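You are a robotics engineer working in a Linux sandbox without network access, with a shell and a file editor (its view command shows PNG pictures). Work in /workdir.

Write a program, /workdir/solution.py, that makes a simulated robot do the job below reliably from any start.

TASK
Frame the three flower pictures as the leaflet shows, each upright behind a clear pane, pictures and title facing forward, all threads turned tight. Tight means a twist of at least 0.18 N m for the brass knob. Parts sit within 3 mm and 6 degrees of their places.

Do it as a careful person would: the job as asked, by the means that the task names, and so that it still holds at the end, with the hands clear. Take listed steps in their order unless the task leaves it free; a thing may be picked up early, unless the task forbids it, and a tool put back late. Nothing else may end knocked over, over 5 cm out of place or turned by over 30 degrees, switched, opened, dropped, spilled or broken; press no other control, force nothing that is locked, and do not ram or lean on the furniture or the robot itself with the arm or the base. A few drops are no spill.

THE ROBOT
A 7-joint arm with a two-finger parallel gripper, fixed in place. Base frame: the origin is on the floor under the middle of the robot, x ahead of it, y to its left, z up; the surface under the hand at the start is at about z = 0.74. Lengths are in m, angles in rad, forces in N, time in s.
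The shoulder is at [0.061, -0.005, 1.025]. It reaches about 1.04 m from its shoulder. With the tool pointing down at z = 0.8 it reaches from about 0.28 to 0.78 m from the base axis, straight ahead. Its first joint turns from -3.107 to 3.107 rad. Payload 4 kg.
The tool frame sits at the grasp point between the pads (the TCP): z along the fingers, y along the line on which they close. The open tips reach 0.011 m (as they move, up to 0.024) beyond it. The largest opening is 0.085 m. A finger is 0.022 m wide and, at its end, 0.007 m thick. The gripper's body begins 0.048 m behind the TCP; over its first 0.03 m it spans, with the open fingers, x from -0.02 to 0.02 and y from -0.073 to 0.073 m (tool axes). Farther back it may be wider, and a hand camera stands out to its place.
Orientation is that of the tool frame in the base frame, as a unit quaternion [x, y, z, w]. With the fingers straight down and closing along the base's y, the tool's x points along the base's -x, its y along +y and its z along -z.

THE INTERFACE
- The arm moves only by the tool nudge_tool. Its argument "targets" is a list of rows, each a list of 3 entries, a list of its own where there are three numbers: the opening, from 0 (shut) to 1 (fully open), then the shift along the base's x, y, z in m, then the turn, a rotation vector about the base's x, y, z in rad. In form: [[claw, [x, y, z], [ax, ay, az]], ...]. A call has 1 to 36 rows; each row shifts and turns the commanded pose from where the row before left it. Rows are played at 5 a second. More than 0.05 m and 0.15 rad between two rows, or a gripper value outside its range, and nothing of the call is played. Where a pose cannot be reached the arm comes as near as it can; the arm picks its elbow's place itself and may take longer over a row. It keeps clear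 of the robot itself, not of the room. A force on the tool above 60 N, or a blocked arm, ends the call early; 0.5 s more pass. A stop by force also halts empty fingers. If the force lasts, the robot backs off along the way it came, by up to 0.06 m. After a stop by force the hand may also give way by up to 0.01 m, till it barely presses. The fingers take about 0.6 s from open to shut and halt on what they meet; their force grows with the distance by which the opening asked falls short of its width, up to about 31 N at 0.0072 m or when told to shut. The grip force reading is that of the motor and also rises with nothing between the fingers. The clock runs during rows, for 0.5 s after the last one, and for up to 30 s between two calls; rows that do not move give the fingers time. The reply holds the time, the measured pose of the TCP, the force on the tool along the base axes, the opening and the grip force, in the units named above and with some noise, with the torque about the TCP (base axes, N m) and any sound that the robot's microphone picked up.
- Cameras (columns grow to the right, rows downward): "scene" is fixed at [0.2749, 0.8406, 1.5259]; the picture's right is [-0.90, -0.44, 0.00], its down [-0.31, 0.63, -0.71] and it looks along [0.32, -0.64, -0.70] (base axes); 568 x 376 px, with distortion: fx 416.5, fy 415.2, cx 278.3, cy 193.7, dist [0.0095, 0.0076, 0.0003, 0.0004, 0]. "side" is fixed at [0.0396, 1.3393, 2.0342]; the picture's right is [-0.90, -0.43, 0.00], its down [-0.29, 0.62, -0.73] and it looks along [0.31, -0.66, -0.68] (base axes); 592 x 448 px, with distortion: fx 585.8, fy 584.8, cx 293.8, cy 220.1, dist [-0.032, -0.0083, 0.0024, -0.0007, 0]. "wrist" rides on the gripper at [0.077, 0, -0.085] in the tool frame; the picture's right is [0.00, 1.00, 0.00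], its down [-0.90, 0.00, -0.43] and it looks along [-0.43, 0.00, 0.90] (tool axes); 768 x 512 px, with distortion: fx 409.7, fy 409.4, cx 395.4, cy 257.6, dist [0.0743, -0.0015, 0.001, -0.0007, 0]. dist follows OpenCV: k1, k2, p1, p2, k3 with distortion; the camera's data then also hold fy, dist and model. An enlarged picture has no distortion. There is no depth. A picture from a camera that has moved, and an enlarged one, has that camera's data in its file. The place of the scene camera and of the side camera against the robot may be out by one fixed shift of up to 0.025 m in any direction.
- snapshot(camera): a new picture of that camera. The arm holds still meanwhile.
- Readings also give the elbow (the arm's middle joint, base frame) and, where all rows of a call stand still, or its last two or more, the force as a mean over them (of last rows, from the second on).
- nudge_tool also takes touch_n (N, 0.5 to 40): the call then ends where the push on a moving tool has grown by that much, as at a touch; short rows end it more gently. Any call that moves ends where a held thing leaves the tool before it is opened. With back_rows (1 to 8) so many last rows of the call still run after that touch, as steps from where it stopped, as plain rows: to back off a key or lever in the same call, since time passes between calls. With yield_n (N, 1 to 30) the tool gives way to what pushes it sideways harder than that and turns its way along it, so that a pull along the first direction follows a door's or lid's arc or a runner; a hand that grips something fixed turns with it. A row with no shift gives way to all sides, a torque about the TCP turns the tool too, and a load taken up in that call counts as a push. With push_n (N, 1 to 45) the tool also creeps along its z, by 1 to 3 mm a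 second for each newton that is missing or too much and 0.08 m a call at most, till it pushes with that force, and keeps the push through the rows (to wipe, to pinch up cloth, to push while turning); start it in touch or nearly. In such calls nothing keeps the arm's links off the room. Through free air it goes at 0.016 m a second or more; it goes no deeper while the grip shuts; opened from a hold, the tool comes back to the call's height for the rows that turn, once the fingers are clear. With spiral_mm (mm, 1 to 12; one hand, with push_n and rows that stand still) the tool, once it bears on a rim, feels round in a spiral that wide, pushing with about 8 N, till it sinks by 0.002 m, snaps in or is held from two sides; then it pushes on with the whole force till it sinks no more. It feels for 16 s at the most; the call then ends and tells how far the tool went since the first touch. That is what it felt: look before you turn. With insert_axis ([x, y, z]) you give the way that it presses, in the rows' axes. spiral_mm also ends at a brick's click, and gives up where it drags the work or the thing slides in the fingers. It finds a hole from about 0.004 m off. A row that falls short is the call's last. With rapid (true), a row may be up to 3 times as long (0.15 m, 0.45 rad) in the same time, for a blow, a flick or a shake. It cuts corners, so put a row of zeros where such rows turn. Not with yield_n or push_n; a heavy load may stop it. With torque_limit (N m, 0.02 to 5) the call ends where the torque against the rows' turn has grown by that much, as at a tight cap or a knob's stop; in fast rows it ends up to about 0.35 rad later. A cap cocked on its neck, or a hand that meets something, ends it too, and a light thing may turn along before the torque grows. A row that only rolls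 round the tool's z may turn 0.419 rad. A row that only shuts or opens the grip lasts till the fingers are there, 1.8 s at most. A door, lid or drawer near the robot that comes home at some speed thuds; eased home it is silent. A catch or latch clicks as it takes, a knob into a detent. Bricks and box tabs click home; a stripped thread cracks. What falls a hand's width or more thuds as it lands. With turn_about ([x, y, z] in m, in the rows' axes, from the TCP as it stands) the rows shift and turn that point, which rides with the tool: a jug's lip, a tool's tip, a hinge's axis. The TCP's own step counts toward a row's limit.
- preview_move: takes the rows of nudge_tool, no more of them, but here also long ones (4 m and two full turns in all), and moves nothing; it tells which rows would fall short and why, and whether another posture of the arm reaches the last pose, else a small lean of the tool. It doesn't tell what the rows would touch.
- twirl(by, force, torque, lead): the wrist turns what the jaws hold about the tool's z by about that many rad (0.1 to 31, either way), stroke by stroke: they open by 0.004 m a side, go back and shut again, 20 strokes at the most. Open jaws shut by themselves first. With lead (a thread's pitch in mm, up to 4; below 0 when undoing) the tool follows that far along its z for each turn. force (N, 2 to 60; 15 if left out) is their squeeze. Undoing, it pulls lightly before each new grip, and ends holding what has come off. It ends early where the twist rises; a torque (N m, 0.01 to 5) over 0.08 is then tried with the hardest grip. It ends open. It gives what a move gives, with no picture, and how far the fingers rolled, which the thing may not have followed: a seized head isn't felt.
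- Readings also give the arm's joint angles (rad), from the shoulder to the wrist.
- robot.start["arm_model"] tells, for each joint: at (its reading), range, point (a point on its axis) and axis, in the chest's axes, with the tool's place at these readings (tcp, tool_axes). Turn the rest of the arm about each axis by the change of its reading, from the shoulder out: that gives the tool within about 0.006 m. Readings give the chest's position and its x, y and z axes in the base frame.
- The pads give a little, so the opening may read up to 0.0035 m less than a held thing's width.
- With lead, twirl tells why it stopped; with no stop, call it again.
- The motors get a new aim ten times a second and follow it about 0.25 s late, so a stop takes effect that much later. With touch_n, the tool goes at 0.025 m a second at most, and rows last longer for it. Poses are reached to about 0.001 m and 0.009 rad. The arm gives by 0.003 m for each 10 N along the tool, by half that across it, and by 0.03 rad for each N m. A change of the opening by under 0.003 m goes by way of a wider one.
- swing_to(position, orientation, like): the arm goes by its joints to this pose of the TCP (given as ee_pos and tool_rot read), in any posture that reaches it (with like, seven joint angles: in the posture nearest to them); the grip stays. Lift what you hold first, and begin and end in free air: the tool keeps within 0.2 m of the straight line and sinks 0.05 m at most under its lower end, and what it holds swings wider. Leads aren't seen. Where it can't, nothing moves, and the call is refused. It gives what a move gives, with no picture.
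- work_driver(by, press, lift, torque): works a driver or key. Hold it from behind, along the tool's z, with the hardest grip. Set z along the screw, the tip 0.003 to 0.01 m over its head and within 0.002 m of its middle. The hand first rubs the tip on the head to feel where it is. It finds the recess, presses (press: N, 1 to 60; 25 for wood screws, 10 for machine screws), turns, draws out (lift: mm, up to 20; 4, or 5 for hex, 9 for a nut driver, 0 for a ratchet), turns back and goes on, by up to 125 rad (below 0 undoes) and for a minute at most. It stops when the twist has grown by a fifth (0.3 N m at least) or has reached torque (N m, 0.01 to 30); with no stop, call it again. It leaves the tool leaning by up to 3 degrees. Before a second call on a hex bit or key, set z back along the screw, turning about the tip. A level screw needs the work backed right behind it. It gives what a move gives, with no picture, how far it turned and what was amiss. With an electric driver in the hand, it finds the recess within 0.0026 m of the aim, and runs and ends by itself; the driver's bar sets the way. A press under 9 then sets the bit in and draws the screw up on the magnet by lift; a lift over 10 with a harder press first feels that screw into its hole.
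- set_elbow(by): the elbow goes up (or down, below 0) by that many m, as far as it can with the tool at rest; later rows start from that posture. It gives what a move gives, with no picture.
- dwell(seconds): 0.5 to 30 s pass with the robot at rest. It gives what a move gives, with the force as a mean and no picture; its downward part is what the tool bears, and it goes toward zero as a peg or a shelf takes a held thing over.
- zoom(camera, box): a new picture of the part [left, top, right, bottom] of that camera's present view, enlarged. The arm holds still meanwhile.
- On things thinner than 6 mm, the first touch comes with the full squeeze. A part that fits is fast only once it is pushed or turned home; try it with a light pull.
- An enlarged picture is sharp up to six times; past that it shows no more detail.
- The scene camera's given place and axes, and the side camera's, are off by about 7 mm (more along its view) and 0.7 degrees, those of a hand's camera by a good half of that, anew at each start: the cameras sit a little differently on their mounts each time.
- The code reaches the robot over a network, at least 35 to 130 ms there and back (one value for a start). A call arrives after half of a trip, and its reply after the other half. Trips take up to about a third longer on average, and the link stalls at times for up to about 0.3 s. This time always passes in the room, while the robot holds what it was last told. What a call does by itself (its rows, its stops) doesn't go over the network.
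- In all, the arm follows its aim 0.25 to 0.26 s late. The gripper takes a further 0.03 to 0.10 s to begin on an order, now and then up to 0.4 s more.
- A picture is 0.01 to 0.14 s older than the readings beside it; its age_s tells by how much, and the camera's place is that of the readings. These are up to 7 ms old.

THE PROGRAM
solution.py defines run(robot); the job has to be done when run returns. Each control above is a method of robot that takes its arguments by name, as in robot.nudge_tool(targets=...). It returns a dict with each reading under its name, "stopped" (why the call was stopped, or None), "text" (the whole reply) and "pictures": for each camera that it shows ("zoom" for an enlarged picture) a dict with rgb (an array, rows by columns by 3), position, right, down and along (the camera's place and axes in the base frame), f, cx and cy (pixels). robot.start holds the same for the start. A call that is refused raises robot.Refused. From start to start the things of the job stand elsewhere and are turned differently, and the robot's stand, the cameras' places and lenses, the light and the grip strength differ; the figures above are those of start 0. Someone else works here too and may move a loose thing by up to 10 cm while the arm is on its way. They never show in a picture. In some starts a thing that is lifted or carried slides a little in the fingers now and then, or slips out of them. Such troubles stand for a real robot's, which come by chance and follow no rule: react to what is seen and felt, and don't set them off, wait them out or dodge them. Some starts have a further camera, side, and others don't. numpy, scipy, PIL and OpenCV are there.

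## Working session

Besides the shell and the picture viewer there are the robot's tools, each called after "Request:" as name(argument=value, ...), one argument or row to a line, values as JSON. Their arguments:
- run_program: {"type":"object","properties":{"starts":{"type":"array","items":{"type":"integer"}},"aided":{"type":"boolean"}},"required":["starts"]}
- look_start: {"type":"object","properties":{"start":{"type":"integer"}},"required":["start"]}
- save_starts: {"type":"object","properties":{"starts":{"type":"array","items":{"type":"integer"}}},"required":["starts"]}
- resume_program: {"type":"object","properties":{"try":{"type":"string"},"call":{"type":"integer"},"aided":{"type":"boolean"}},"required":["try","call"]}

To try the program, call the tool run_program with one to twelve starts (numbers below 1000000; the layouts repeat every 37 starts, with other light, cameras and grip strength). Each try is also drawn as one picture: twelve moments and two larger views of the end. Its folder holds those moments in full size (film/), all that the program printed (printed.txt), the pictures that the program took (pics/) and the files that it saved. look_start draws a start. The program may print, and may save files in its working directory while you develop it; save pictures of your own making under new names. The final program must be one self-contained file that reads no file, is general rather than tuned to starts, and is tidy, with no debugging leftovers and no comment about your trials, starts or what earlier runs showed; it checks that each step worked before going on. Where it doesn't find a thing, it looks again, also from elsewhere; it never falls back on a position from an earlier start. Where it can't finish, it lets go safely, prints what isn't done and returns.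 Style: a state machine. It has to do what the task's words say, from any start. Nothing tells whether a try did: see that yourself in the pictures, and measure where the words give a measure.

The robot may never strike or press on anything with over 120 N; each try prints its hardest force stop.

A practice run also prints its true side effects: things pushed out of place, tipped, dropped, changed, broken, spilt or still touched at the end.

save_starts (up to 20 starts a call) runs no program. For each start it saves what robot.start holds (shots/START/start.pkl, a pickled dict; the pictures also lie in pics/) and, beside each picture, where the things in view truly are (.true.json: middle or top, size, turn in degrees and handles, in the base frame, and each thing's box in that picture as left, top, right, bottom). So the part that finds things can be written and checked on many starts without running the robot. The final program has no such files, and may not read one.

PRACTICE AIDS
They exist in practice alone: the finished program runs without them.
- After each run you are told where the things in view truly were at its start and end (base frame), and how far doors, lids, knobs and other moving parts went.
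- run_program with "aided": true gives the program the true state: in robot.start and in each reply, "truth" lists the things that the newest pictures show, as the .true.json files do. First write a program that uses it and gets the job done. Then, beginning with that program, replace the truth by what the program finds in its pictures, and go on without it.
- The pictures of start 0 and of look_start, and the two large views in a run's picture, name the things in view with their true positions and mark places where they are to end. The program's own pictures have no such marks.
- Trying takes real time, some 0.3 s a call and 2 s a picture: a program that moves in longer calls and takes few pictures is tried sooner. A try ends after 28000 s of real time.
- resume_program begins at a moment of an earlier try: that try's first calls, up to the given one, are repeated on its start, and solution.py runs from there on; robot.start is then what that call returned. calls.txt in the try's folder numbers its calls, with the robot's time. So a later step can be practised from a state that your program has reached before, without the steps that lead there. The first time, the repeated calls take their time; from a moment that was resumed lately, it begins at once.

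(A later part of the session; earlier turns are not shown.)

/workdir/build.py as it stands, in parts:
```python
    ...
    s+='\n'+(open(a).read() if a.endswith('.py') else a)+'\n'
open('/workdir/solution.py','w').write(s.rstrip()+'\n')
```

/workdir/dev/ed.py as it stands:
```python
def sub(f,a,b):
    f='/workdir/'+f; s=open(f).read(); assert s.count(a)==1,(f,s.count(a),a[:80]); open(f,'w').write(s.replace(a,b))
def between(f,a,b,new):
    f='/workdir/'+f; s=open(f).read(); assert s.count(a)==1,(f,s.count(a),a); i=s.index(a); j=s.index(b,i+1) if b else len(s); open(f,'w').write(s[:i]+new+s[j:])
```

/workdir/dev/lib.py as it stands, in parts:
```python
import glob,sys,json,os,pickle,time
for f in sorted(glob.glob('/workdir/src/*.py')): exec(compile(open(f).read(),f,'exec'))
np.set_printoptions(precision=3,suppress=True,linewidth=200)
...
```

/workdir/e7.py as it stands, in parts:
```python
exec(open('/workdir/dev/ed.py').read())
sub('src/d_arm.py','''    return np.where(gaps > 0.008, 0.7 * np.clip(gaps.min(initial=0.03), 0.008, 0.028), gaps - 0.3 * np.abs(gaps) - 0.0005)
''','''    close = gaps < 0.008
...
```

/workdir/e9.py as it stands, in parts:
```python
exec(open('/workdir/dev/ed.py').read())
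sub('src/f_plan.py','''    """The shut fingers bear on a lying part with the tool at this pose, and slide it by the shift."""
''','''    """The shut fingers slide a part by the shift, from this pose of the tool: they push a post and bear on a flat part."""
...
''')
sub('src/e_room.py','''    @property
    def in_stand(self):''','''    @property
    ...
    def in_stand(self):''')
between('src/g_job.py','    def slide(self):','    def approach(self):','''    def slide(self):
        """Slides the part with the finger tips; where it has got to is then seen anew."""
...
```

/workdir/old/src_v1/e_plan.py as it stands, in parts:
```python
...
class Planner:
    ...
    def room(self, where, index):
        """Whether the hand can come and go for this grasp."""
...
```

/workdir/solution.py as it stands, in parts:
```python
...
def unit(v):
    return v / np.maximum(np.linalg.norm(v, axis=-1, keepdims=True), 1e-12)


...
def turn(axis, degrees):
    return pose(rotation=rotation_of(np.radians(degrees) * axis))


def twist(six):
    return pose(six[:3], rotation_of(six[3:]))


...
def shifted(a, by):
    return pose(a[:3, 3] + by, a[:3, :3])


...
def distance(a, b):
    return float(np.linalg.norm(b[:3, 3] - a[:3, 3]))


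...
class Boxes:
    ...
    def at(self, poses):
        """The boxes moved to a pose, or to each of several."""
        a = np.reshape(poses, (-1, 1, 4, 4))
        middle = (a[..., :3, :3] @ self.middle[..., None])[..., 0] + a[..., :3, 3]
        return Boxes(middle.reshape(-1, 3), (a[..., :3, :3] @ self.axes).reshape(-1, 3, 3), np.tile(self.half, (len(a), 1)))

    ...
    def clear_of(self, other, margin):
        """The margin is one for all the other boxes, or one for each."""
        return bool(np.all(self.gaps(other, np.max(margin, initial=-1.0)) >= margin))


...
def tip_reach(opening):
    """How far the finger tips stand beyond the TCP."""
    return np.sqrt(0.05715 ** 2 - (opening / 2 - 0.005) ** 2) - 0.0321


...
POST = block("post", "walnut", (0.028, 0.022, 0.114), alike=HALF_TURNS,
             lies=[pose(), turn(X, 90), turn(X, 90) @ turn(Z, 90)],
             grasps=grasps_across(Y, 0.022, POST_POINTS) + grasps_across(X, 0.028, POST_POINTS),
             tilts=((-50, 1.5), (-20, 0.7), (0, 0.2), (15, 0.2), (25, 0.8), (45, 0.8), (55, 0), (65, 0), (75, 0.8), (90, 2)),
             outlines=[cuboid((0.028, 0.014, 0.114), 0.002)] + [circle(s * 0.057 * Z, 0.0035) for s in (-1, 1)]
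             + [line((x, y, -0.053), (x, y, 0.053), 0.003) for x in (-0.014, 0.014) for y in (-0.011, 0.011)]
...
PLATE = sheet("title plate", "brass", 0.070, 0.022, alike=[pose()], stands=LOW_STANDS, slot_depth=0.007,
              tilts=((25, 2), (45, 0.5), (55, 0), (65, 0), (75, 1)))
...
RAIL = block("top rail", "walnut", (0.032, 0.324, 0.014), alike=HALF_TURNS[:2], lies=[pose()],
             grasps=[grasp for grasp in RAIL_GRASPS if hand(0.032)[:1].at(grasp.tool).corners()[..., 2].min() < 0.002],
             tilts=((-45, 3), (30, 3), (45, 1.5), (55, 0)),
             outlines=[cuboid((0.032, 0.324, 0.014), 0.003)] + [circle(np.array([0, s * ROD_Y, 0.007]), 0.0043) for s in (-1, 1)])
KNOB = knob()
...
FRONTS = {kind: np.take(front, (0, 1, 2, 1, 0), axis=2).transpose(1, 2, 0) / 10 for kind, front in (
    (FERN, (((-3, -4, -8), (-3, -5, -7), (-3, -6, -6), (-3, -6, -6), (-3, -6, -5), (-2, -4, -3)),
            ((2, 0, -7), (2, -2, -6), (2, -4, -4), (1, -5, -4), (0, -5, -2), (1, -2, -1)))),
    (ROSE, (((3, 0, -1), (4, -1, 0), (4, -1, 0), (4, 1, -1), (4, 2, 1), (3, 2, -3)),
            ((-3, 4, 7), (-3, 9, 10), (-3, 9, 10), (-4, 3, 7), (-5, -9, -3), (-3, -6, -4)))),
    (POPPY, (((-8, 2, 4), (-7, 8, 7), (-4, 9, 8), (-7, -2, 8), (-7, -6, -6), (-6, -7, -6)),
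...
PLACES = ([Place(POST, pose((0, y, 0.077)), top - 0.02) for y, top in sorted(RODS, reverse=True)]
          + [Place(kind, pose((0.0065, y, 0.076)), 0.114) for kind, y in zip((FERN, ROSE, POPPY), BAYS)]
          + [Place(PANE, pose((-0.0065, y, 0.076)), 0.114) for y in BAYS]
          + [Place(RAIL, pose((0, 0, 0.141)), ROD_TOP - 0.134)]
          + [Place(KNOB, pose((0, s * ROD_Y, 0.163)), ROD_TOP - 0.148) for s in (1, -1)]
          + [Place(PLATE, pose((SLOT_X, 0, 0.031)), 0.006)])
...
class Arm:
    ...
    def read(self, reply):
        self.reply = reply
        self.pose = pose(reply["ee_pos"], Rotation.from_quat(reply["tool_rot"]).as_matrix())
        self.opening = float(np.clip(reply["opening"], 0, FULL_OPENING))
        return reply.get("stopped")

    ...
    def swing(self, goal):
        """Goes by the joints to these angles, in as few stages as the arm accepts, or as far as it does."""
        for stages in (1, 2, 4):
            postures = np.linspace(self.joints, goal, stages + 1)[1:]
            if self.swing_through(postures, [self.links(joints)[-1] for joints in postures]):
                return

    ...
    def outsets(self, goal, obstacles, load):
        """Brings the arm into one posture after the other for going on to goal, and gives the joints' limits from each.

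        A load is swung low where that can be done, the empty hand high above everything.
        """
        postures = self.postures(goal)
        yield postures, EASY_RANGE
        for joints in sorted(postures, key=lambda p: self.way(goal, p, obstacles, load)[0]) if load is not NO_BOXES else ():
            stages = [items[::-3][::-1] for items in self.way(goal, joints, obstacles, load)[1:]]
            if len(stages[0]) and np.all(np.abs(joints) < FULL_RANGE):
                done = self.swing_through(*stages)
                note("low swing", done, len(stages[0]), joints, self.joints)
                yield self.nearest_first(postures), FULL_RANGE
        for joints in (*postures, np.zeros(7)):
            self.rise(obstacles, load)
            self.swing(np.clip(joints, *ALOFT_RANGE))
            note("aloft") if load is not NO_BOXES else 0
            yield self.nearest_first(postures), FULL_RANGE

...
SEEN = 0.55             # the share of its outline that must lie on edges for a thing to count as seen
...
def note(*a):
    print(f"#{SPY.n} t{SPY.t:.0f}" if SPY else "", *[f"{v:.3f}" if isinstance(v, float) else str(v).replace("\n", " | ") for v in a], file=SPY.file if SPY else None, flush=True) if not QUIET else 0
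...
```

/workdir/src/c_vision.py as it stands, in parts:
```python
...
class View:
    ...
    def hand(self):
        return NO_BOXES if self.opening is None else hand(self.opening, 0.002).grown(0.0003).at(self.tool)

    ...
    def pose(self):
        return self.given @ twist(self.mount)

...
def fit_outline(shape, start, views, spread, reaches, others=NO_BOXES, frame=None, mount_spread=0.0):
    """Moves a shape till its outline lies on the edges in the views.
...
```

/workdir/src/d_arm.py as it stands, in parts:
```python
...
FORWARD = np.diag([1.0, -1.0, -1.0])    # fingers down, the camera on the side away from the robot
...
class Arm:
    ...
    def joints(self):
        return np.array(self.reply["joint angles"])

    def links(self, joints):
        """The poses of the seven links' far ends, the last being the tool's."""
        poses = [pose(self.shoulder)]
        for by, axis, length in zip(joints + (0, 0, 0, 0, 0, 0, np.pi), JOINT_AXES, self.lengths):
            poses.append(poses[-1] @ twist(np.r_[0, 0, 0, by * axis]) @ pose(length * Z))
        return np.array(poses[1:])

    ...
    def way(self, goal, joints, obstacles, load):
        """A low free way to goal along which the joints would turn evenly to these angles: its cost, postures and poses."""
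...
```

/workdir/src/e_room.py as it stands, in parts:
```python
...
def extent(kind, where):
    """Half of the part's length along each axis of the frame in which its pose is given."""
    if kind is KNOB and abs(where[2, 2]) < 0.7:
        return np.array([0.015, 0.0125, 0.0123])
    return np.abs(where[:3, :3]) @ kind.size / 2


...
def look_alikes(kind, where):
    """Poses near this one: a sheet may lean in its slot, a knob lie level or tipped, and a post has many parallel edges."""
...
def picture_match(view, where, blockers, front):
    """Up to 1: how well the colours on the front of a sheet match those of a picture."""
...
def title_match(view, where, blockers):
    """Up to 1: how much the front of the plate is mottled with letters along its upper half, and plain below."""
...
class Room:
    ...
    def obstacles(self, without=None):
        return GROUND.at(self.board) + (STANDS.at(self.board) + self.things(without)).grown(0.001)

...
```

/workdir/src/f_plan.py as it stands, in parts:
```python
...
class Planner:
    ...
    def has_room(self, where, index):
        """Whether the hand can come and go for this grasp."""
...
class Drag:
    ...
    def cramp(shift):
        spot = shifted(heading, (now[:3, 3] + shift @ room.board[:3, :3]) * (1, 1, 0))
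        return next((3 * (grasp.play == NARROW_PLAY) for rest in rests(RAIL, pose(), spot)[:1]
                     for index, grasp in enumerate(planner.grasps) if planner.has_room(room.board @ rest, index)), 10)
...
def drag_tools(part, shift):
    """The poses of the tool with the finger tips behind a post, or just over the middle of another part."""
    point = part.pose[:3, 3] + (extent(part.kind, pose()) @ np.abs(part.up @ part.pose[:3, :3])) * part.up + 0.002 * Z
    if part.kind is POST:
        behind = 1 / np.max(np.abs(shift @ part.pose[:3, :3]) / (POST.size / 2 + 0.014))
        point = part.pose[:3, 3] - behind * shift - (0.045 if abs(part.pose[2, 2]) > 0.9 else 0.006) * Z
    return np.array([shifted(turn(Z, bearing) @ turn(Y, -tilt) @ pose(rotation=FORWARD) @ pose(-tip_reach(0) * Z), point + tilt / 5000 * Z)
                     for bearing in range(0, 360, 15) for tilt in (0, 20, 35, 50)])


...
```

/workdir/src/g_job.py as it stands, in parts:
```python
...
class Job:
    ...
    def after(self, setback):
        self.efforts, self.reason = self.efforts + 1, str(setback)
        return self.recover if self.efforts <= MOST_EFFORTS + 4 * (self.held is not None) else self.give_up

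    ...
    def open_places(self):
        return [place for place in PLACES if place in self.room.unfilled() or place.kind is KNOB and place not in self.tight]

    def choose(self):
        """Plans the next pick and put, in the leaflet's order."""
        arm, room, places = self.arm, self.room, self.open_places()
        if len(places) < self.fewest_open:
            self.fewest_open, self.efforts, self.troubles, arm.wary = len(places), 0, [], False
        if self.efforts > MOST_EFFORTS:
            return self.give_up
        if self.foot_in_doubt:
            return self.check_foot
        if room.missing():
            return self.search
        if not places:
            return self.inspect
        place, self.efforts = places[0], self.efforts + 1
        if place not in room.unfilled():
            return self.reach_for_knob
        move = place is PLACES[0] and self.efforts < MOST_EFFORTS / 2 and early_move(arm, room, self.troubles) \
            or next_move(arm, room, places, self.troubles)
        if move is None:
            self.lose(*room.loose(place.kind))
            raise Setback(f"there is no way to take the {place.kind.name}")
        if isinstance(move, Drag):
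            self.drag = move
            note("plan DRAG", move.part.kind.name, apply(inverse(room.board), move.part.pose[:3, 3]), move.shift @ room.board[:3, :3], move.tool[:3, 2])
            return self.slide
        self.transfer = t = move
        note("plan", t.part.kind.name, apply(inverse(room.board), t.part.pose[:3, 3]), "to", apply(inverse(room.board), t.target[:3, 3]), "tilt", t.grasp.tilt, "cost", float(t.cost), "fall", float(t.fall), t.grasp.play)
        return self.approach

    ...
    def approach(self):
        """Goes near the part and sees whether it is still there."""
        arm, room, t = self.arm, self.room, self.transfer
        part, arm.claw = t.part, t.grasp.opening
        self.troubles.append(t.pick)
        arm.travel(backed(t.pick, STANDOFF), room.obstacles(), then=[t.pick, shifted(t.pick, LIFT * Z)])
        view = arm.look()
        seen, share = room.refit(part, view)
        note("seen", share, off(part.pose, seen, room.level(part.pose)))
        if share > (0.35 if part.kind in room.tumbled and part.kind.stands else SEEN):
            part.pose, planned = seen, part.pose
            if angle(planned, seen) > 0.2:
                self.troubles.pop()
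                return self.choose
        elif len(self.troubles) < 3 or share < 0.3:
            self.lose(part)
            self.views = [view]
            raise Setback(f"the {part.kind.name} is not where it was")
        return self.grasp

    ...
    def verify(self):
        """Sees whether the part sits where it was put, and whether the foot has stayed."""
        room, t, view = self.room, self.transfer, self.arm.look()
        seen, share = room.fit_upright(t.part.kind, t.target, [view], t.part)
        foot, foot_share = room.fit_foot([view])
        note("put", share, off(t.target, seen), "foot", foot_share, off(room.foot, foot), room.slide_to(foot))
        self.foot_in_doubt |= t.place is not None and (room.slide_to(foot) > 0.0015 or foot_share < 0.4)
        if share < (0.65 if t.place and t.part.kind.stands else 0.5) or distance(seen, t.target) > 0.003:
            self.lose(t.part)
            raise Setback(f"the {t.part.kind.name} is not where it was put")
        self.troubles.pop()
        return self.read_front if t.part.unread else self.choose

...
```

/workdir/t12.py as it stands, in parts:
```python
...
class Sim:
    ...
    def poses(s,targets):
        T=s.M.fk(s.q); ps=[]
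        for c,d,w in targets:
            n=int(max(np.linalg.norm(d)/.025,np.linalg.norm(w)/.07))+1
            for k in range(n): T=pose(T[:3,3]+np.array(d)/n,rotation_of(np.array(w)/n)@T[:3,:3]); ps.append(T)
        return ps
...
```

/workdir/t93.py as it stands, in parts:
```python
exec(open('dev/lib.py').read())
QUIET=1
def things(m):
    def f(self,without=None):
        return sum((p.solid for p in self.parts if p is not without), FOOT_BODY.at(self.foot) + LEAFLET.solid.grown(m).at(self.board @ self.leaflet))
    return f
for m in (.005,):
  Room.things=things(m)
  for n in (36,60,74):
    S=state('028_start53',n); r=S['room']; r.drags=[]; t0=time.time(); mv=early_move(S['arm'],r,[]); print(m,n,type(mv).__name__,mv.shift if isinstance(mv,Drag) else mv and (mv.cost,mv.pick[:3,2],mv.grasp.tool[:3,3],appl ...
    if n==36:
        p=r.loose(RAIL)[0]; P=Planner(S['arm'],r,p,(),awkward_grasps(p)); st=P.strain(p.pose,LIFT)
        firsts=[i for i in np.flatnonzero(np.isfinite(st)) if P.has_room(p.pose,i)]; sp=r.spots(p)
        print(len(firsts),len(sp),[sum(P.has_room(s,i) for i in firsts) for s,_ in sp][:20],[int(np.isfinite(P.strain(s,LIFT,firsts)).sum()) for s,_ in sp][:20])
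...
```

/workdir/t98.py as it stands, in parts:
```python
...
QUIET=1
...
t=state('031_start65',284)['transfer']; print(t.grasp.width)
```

```bash
cd /workdir && python - <<'E'
exec(open('/workdir/dev/ed.py').read())
sub('src/g_job.py','and part.kind.stands else SEEN):','and part.kind.stands else 0.48):')
sub('src/g_job.py','''        if share < (0.65 if t.place and t.part.kind.stands else 0.5) or distance(seen, t.target) > 0.003:
''','''        error = (seen - t.target)[:3, 3] * (1, 1, 1 if t.place and t.part.kind is not KNOB else 0.5)
        if share < (0.65 if t.place and t.part.kind.stands else 0.5) or np.linalg.norm(error) > 0.003:
''')
sub('src/g_job.py','''        self.efforts, self.reason = self.efforts + 1, str(setback)
''','''        """The state that follows a step that did not work."""
        print(f"Setback: {setback}.")
        self.efforts, self.reason = self.efforts + 1, str(setback)
''')
E
cat > final.py <<'E'
import glob,re,ast,sys
s=''.join(open(f).read() for f in sorted(glob.glob('/workdir/src/*.py')))
s=re.sub(r'(?m)^ *note\(.*\n','',s)
s,n=re.subn(r'    def miss\(self\):\n.*\n\n','',s); assert n==1
s=s.replace('done = self.swing_through','self.swing_through')
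s=s.rstrip()+'\n'
tree=ast.parse(s)
from collections import Counter
words=Counter(re.findall(r'\w+',ast.unparse(tree)))
loads=Counter(n.id for n in ast.walk(tree) if isinstance(n,ast.Name) and isinstance(n.ctx,ast.Load))+Counter(n.attr for n in ast.walk(tree) if isinstance(n,ast.Attribute) and isinstance(n.ctx,ast.Load))
for n in ast.walk(tree):
    if isinstance(n,(ast.FunctionDef,ast.ClassDef)) and not loads[n.name] and not n.name.startswith('__'): print('unused def',n.name)
    if isinstance(n,ast.Name) and isinstance(n.ctx,ast.Store) and not loads[n.id] and n.id!='_': print('unused',n.id,n.lineno)
    if isinstance(n,ast.Attribute) and isinstance(n.ctx,ast.Store) and not loads[n.attr]: print('unused attr',n.attr,n.lineno)
    if isinstance(n,ast.alias) and not loads[n.asname or n.name]: print('unused import',n.name)
    if isinstance(n,ast.FunctionDef):
        used={m.id for m in ast.walk(n) if isinstance(m,ast.Name) and isinstance(m.ctx,ast.Load)}
        for m in ast.walk(n):
            name=m.id if isinstance(m,ast.Name) and isinstance(m.ctx,ast.Store) else m.arg if isinstance(m,ast.arg) else None
            if name and name not in used and name not in('_','self'): print('unused local',n.name,name,m.lineno)
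import builtins
defined={n.id for n in ast.walk(tree) if isinstance(n,ast.Name) and isinstance(n.ctx,ast.Store)}|{n.arg for n in ast.walk(tree) if isinstance(n,ast.arg)}|{n.name for n in ast.walk(tree) if isinstance(n,(ast.FunctionDef,ast.ClassDef,ast.ExceptHandler))}|{n.asname or n.name for n in ast.walk(tree) if isinstance(n,ast.alias)}|set(dir(builtins))
print('undefined',{n.id for n in ast.walk(tree) if isinstance(n,ast.Name)}-defined)
L=s.split('\n'); print(len(L),'lines; over 120:',sum(len(l)>120 for l in L),'over 135:',sum(len(l)>135 for l in L),'max',max(map(len,L)))
open(sys.argv[1] if sys.argv[1:] else '/workdir/solution.py','w').write(s)
E
python final.py && python -c "import solution" && grep -n -i "open(\|truth\|debug\|TODO\|start [0-9]" solution.py; awk 'length>130{print NR": "length}' solution.py | tr '\n' ' '; sed -n 1,74p src/c_vision.py; sed -n 197,275p src/c_vision.py
```

```text
unused local turn_over least 1750
unused local prospect least 1750
unused local choose t 2162
undefined set()
2571 lines; over 120: 80 over 135: 10 max 150
535: 137 588: 138 768: 133 789: 134 905: 131 908: 137 1040: 131 1106: 138 1257: 138 1319: 134 1333: 135 1360: 133 1438: 135 1475: 134 1676: 139 1677: 138 1797: 139 1815: 136 1823: 150 2267: 133 2565: 133 # ---------------------------------------------------------------------------------- pictures

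class View:
    """A picture with its camera. Views of one camera share the array with its mounting error."""

    def __init__(self, picture, mount, opening=None):
        self.rgb = np.asarray(picture["rgb"])
        self.log = cv2.GaussianBlur(np.log(self.rgb.astype(np.float32) + 12), (0, 0), 0.7)
        self.layers = [self.log]    # an edge counts where it shows in each of them
        self.given = pose(picture["position"], np.column_stack([picture[k] for k in ("right", "down", "along")]))
        self.focal = np.array([picture["f"], picture.get("fy", picture["f"])])
        self.centre = np.array([picture["cx"], picture["cy"]])
        self.dist = picture.get("dist", np.zeros(5))
        self.size = np.array(self.rgb.shape[1::-1])
        self.mount = mount
        self.opening = opening      # of the fingers in a picture of the wrist camera

    @property
    def tool(self):
        return self.given @ inverse(CAMERA)

    @property
    def hand(self):
        return NO_BOXES if self.opening is None else hand(self.opening, 0.002).grown(0.0003).at(self.tool)

    @property
    def pose(self):
        return self.given @ twist(self.mount)

    @property
    def eye(self):
        return self.pose[:3, 3]

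    def pixels(self, local):
        """Where points given in the camera's frame show."""
        x, y = np.clip(local[:, :2] / np.maximum(local[:, 2:], 1e-3), -2, 2).T
        k1, k2, p1, p2, k3 = self.dist
        r = x * x + y * y
        scale = 1 + r * (k1 + r * (k2 + r * k3))
        return self.centre + self.focal * np.column_stack([x * scale + 2 * p1 * x * y + p2 * (r + 2 * x * x),
                                                           y * scale + 2 * p2 * x * y + p1 * (r + 2 * y * y)])

    def project(self, points):
        return self.pixels(apply(inverse(self.pose), points))

    def rays(self, pixels):
        """The directions in which these pixels look."""
        local = np.c_[(pixels - self.centre) / self.focal, np.ones(len(pixels))]
        for _ in range(5):
            local[:, :2] += (pixels - self.pixels(local)) / self.focal
        return local @ self.pose[:3, :3].T

    def inside(self, pixels, border=4):
        return np.all((pixels > border) & (pixels < self.size - 1 - border), axis=1)

    def moved_to(self, tool):
        """The wrist camera's view from another pose of the tool, for telling what it would show."""
        view = copy.copy(self)
        view.given = tool @ CAMERA
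        return view

    def joined(self, other):
        """The view with only those edges that the other has at the same pixels, as of a thing that rides with the camera."""
        view = copy.copy(self)
        view.layers = self.layers + other.layers
        return view

    def sees(self, points, boxes=NO_BOXES):
        seen = self.inside(self.project(points)) & ((points - self.eye) @ self.pose[:3, 2] > 0.02)
        seen[seen] = ~boxes.hide(self.eye, points[seen])
        return seen

    def cover(self, boxes):
        """The mask of the pixels that the boxes cover."""
def fit_outline(shape, start, views, spread, reaches, others=NO_BOXES, frame=None, mount_spread=0.0):
    """Moves a shape till its outline lies on the edges in the views.

    spread: how far it may be from start, as three shifts and three turns in frame (its own if
    left out). reaches: how far edges are looked for, in m, round by round. With mount_spread the
    mounting error of the views' camera is fitted too. Gives the pose and the share of the visible
    outline that lies on an edge, for that one of the shape's axes along which it is least.
    """
    frame = start if frame is None else frame
    mount = views[0].mount
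    scale = np.r_[spread, np.broadcast_to(mount_spread, 6)]
    state, first_mount, share = np.zeros(12), mount.copy(), 0.0

    def placed():
        return frame @ twist(state[:6] * scale[:6]) @ inverse(frame) @ start

    for reach in reaches:
        where = placed()
        boxes = others + shape.solid.grown(-0.0004).at(where)
        rows, misses, limits, found, holds = [], [], [], [], []
        sights = [(view, shape.outline, where, boxes + view.hand, 1) for view in views]
        if np.any(mount_spread):
            sights += [(view, finger_outline(view.opening), view.tool, NO_BOXES, 0)
                       for view in views if view.opening and view.opening > 0.02]
        for view, outline, at, blockers, moving in sights:
            points, pixels, normals, size = visible_outline(view, outline, at, blockers)
            if len(points) < 4:
                continue
            offset, strength = view.edges_near(pixels, normals, max(2.0, reach / np.median(size)))
            slope = np.column_stack([np.sum((view.project(points + 1e-5 * axis) - pixels) * normals, 1)
                                     for axis in (X, Y, Z)]) * size[:, None] / 1e-5
            row = []
            for origin, sign in ((frame, moving), (view.pose, -1)):
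                row += [sign * slope @ origin[:3, :3], sign * np.cross(points - origin[:3, 3], slope) @ origin[:3, :3]]
            rows.append(np.hstack(row) * scale)
            misses.append(offset * size)
            limits.append(np.maximum(size, 0.0005))
            found.append(strength > 0.035)
            holds.append(moving * (slope @ where[:3, :3]) ** 2)
        if not rows:
            return where, 0.0
        rows, misses, limits, found, holds = map(np.concatenate, (rows, misses, limits, found, holds))
        step = np.zeros(12)
        for softness in np.geomspace(reach, reach / 4, 6):
            left = misses - rows @ step
            weight = found / (1 + (left / np.maximum(softness, 0.4 * limits)) ** 2) ** 2 / (2 * limits) ** 2
            step = np.linalg.solve(rows.T @ (rows * weight[:, None]) + np.eye(12), rows.T @ (weight * misses) - state)
        state += step
        mount[:] = first_mount + state[6:] * scale[6:]
        on_edge = found & (np.abs(misses - rows @ step) < 1.2 * limits)
        share = float(np.min((on_edge @ holds + 4 * on_edge.mean()) / (holds.sum(0) + 4)))
    return placed(), share


def best_share(shape, where, views, others):
    """The share of the outline that lies on edges, in the best of the views that show most of the shape."""
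    points = apply(where, shape.outline[:, :3])
    return max((fit_outline(shape, where, [view], [0.0005] * 3 + [0] * 3, [0.001], others)[1]
                for view in views if view.sees(points, view.hand).mean() > 0.8), default=0.0)


TINTS = np.array([[1 / 3, 1, 1], [1 / 3, 0, -2], [1 / 3, -1, 1]], np.float32)   # log RGB to light, warmth, purple


def plane(frame, height, middle, reach, cell):
    """A grid of points on a level plane: rows run along the frame's x and columns along its y."""
    xs, ys = (m + cell * np.arange(-round(r / cell), round(r / cell) + 1) for m, r in zip(middle, reach))
    return apply(frame, np.stack(np.broadcast_arrays(xs[:, None], ys, height), -1))


def tints_at(view, points, blockers=NO_BOXES):
    """The tints that a view shows at a grid of points, and where it shows them."""
    pixels = view.project(points.reshape(-1, 3))
    seen = view.inside(pixels).reshape(points.shape[:-1])
    pixels = pixels.reshape(*points.shape[:-1], 2)
    seen &= view.sample(view.cover(view.hand.grown(0.002) + blockers), pixels) == 0
    return view.sample(view.log, pixels) @ TINTS, seen & ((points - view.eye) @ view.pose[:3, 2] > 0)
```

```bash
cd /workdir && awk 'length>130{print NR":"$0}' solution.py
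```

```text
535:            slope = cv2.filter2D(cv2.addWeighted(downward, np.cos(direction), rightward, -np.sin(direction), 0), -1, along / along.sum())
588:    return poses[:, None, :3, 3] + np.einsum("nij,kj->nki", poses[:, :3, :3], size / 2 * ((0, 1, 1), (0, 1, -1), (0, -1, -1), (0, -1, 1)))
768:        joints[4:] = -np.arctan2(rest[1, 2], rest[0, 2]), np.arccos(np.clip(rest[2, 2], -1, 1)), -np.arctan2(-rest[2, 1], rest[2, 0])
789:        return np.all(np.abs(course) < limits) and forearm.at([self.links(joints)[3] for joints in course]).clear_of(obstacles, 0.005)
905:            start = shifted(start, -max(np.linalg.norm(wrist) + 0.03 - self.upper_arm - self.forearm, 0) * unit(wrist * (1, 1, 0)))
908:            poses = [shifted(self.pose, s * (out + self.shoulder - self.pose[:3, 3])) for s in np.linspace(0, 1, 3 + int(50 * lift))[1:]]
1040:SAFE_GROUND = Boxes.spanning((-0.18, -0.08, -0.37, 0.37, 0, 1), (-0.18, 0.06, 0.22, 0.37, 0, 1), (-0.18, 0.06, -0.37, -0.22, 0, 1))
1106:    return [shifted(lying, aside * np.cross(Z, where[:3, 2])) for lying in (where, rolled) for aside in (0, -0.004, 0.004, -0.008, 0.008)]
1257:            fits.append(fit_outline(frame, start @ twist(far * spread * self.random.uniform(-1, 1, 6)), views, spread, reaches, blockers))
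1319:                fits = [self.fit_upright(kind, shifted(target, rise * Z), views) for rise in np.arange(0, place.entry + 0.003, 0.005)]
1333:            leans = [fit_outline(kind, start, views, IN_STAND, [0.002, 0.0015, 0.001], blockers) for start in look_alikes(kind, stand)]
1360:                match = title_match(view, turned, blockers) if kind is PLATE else picture_match(view, turned, blockers, FRONTS[kind])
1438:                where, share = fit_outline(kind, start, views, [0.004] * 3 + [0.06] * 3, [0.005, 0.003, 0.002, 0.001, 0.001], blockers)
1475:        for (start, stop), facing in itertools.product(edges, {POST: [pose(), turn(Z, 90)], RAIL: [turn(Y, 90)]}.get(kind, [pose()])):
1676:            choices = itertools.product((0.0, 0.003, 0.006) if self.kind is RAIL else (0.0,), np.argsort(first)[:np.isfinite(first).sum()])
1677:            fall, rank = next(((fall, rank) for fall, rank in choices if self.has_room(shifted(spot, fall * Z), firsts[rank])), (0, None))
1797:    return np.array([shifted(turn(Z, bearing) @ turn(Y, -tilt) @ pose(rotation=FORWARD) @ pose(-tip_reach(0) * Z), point + tilt / 5000 * Z)
1815:            cost = 10 * (blocked or climb[2] > 0.002) + cramp(shift) + 24 * length if cramp else 3 * blocked + room.random.uniform(0, 1)
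1823:            if hand(0.0, 0.003).at(way).clear_of(obstacles, 0.001) and hand(0.0).at(way[:2]).clear_of(part.solid, 0.002 if part.kind is POST else -1):
2267:        self.arm.travel(self.hanging_free(tool, t.entry + 0.02), room.obstacles(t.part), self.load, then=[shifted(tool, t.fall * Z)])
2565:        print(f"Stopped: {self.reason}. Not done:", ", ".join(place.kind.name for place in (self.open_places() if room else PLACES)))
```

```bash
cd /workdir && cat > e10.py <<'E'
exec(open('/workdir/dev/ed.py').read())
sub('src/c_vision.py','''            slope = cv2.filter2D(cv2.addWeighted(downward, np.cos(direction), rightward, -np.sin(direction), 0), -1, along / along.sum())
''','''            across = cv2.addWeighted(downward, np.cos(direction), rightward, -np.sin(direction), 0)
            slope = cv2.filter2D(across, -1, along / along.sum())
''')
sub('src/c_vision.py','''    return poses[:, None, :3, 3] + np.einsum("nij,kj->nki", poses[:, :3, :3], size / 2 * ((0, 1, 1), (0, 1, -1), (0, -1, -1), (0, -1, 1)))
''','''    corners = size / 2 * ((0, 1, 1), (0, 1, -1), (0, -1, -1), (0, -1, 1))
    return poses[:, None, :3, 3] + np.einsum("nij,kj->nki", poses[:, :3, :3], corners)
''')
sub('src/d_arm.py','''        joints[4:] = -np.arctan2(rest[1, 2], rest[0, 2]), np.arccos(np.clip(rest[2, 2], -1, 1)), -np.arctan2(-rest[2, 1], rest[2, 0])
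''','''        joints[4:] = (-np.arctan2(rest[1, 2], rest[0, 2]), np.arccos(np.clip(rest[2, 2], -1, 1)),
                      -np.arctan2(-rest[2, 1], rest[2, 0]))
''')
sub('src/d_arm.py','''        return np.all(np.abs(course) < limits) and forearm.at([self.links(joints)[3] for joints in course]).clear_of(obstacles, 0.005)
''','''        return (np.all(np.abs(course) < limits)
                and forearm.at([self.links(joints)[3] for joints in course]).clear_of(obstacles, 0.005))
''')
sub('src/d_arm.py','''            start = shifted(start, -max(np.linalg.norm(wrist) + 0.03 - self.upper_arm - self.forearm, 0) * unit(wrist * (1, 1, 0)))
''','''            overreach = max(np.linalg.norm(wrist) + 0.03 - self.upper_arm - self.forearm, 0)
            start = shifted(start, -overreach * unit(wrist * (1, 1, 0)))
''')
sub('src/d_arm.py','''self.pose[:3, 3])) for s in np.linspace(0, 1, 3 + int(50 * lift))[1:]]''','''self.pose[:3, 3]))
                     for s in np.linspace(0, 1, 3 + int(50 * lift))[1:]]''')
sub('src/e_room.py','''(-0.18, 0.06, 0.22, 0.37, 0, 1), (-0.18, 0.06, -0.37''','''(-0.18, 0.06, 0.22, 0.37, 0, 1),
                             (-0.18, 0.06, -0.37''')
sub('src/e_room.py','''where[:3, 2])) for lying in (where, rolled) for aside''','''where[:3, 2]))
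            for lying in (where, rolled) for aside''')
sub('src/e_room.py','''            fits.append(fit_outline(frame, start @ twist(far * spread * self.random.uniform(-1, 1, 6)), views, spread, reaches, blockers))
''','''            scatter = twist(far * spread * self.random.uniform(-1, 1, 6))
            fits.append(fit_outline(frame, start @ scatter, views, spread, reaches, blockers))
''')
sub('src/e_room.py','''views) for rise in np.arange(0, place.entry''','''views)
                        for rise in np.arange(0, place.entry''')
sub('src/e_room.py','''blockers) for start in look_alikes(kind, stand)]''','''blockers)
                     for start in look_alikes(kind, stand)]''')
sub('src/e_room.py','''match = title_match(view, turned, blockers) if kind is PLATE else picture_match(view, turned, blockers, FRONTS[kind])''','''match = (title_match(view, turned, blockers) if kind is PLATE
                         else picture_match(view, turned, blockers, FRONTS[kind]))''')
sub('src/e_room.py','''[0.004] * 3 + [0.06] * 3, [0.005,''','''[0.004] * 3 + [0.06] * 3,
                                           [0.005,''')
sub('src/e_room.py','''        for (start, stop), facing in itertools.product(edges, {POST: [pose(), turn(Z, 90)], RAIL: [turn(Y, 90)]}.get(kind, [pose()])):
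''','''        facings = {POST: [pose(), turn(Z, 90)], RAIL: [turn(Y, 90)]}.get(kind, [pose()])
        for (start, stop), facing in itertools.product(edges, facings):
''')
sub('src/f_plan.py','''            choices = itertools.product((0.0, 0.003, 0.006) if self.kind is RAIL else (0.0,), np.argsort(first)[:np.isfinite(first).sum()])
            fall, rank = next(((fall, rank) for fall, rank in choices if self.has_room(shifted(spot, fall * Z), firsts[rank])), (0, None))
''','''            fall, rank = next(((fall, rank) for fall in ((0.0, 0.003, 0.006) if self.kind is RAIL else (0.0,))
                               for rank in np.argsort(first)[:np.isfinite(first).sum()]
                               if self.has_room(shifted(spot, fall * Z), firsts[rank])), (0.0, None))
''')
sub('src/f_plan.py','''    return np.array([shifted(turn(Z, bearing) @ turn(Y, -tilt) @ pose(rotation=FORWARD) @ pose(-tip_reach(0) * Z), point + tilt / 5000 * Z)
''','''    upright = pose(tip_reach(0) * Z, FORWARD)
    return np.array([shifted(turn(Z, bearing) @ turn(Y, -tilt) @ upright, point + tilt / 5000 * Z)
''')
sub('src/f_plan.py','''    point = part.pose[:3, 3] + (extent(part.kind, pose()) @ np.abs(part.up @ part.pose[:3, :3])) * part.up + 0.002 * Z
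''','''    point = part.pose[:3, 3] + part.kind.size @ np.abs(part.up @ part.pose[:3, :3]) / 2 * part.up + 0.002 * Z
''')
sub('src/f_plan.py','''            cost = 10 * (blocked or climb[2] > 0.002) + cramp(shift) + 24 * length if cramp else 3 * blocked + room.random.uniform(0, 1)
''','''            cost = (10 * (blocked or climb[2] > 0.002) + cramp(shift) + 24 * length if cramp
                    else 3 * blocked + room.random.uniform(0, 1))
''')
sub('src/f_plan.py','''            if hand(0.0, 0.003).at(way).clear_of(obstacles, 0.001) and hand(0.0).at(way[:2]).clear_of(part.solid, 0.002 if part.kind is POST else -1):
''','''            gets_behind = part.kind is not POST or hand(0.0).at(way[:2]).clear_of(part.solid, 0.002)
            if gets_behind and hand(0.0, 0.003).at(way).clear_of(obstacles, 0.001):
''')
sub('src/g_job.py','''room.obstacles(t.part), self.load, then=[shifted(tool, t.fall * Z)])''','''room.obstacles(t.part), self.load,
                        then=[shifted(tool, t.fall * Z)])''')
sub('src/g_job.py','''        print(f"Stopped: {self.reason}. Not done:", ", ".join(place.kind.name for place in (self.open_places() if room else PLACES)))
''','''        undone = ", ".join(place.kind.name for place in (self.open_places() if room else PLACES))
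        print(f"Stopped: {self.reason}. Not done: {undone or 'the last look at the frame'}.")
''')
sub('src/g_job.py','''        self.transfer = t = move
        note("plan", t.part.kind.name,''','''        self.transfer = move
        note("plan", (t := move).part.kind.name,''')
E
python e10.py && python t98.py | head -4 && python t93.py | cut -c1-200 | grep -v "^\[" && python final.py && cp solution.py old/final_034.py && cp -r src old/src_034
```

```text
[-0.009  0.029  0.   ] [-0.122  0.213  0.033] [ 0.  0. -1.] [ 0. -1.  0.] 0s
[-0.014  0.043  0.   ] [-0.118  0.199  0.035] [-0.148  0.554 -0.819] [0.966 0.259 0.   ] 1s
[-0.009  0.029  0.   ] [-0.122  0.213  0.033] [ 0.  0. -1.] [ 0. -1.  0.] 1s
[-0.009  0.029  0.   ] [-0.122  0.213  0.033] [ 0.  0. -1.] [ 0. -1.  0.] 1s
0.005 36 Transfer (np.float64(10.732780482853887), array([-0.166,  0.648, -0.743]), array([-0.006, -0.048,  0.021]), array([-0.132,  0.038,  0.007])) 1s
39 12 [0, 0, 0, 0, 0, 0, 0, 0, 0, 0, 0, 0] [39, 4, 39, 0, 39, 39, 0, 39, 39, 39, 39, 39]
0.005 60 Drag [ 0.009 -0.013 -0.   ] 4s
0.005 74 Drag [ 0.012 -0.004 -0.   ] 4s
unused local turn_over least 1765
unused local prospect least 1765
undefined set()
2591 lines; over 120: 59 over 135: 0 max 130
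```

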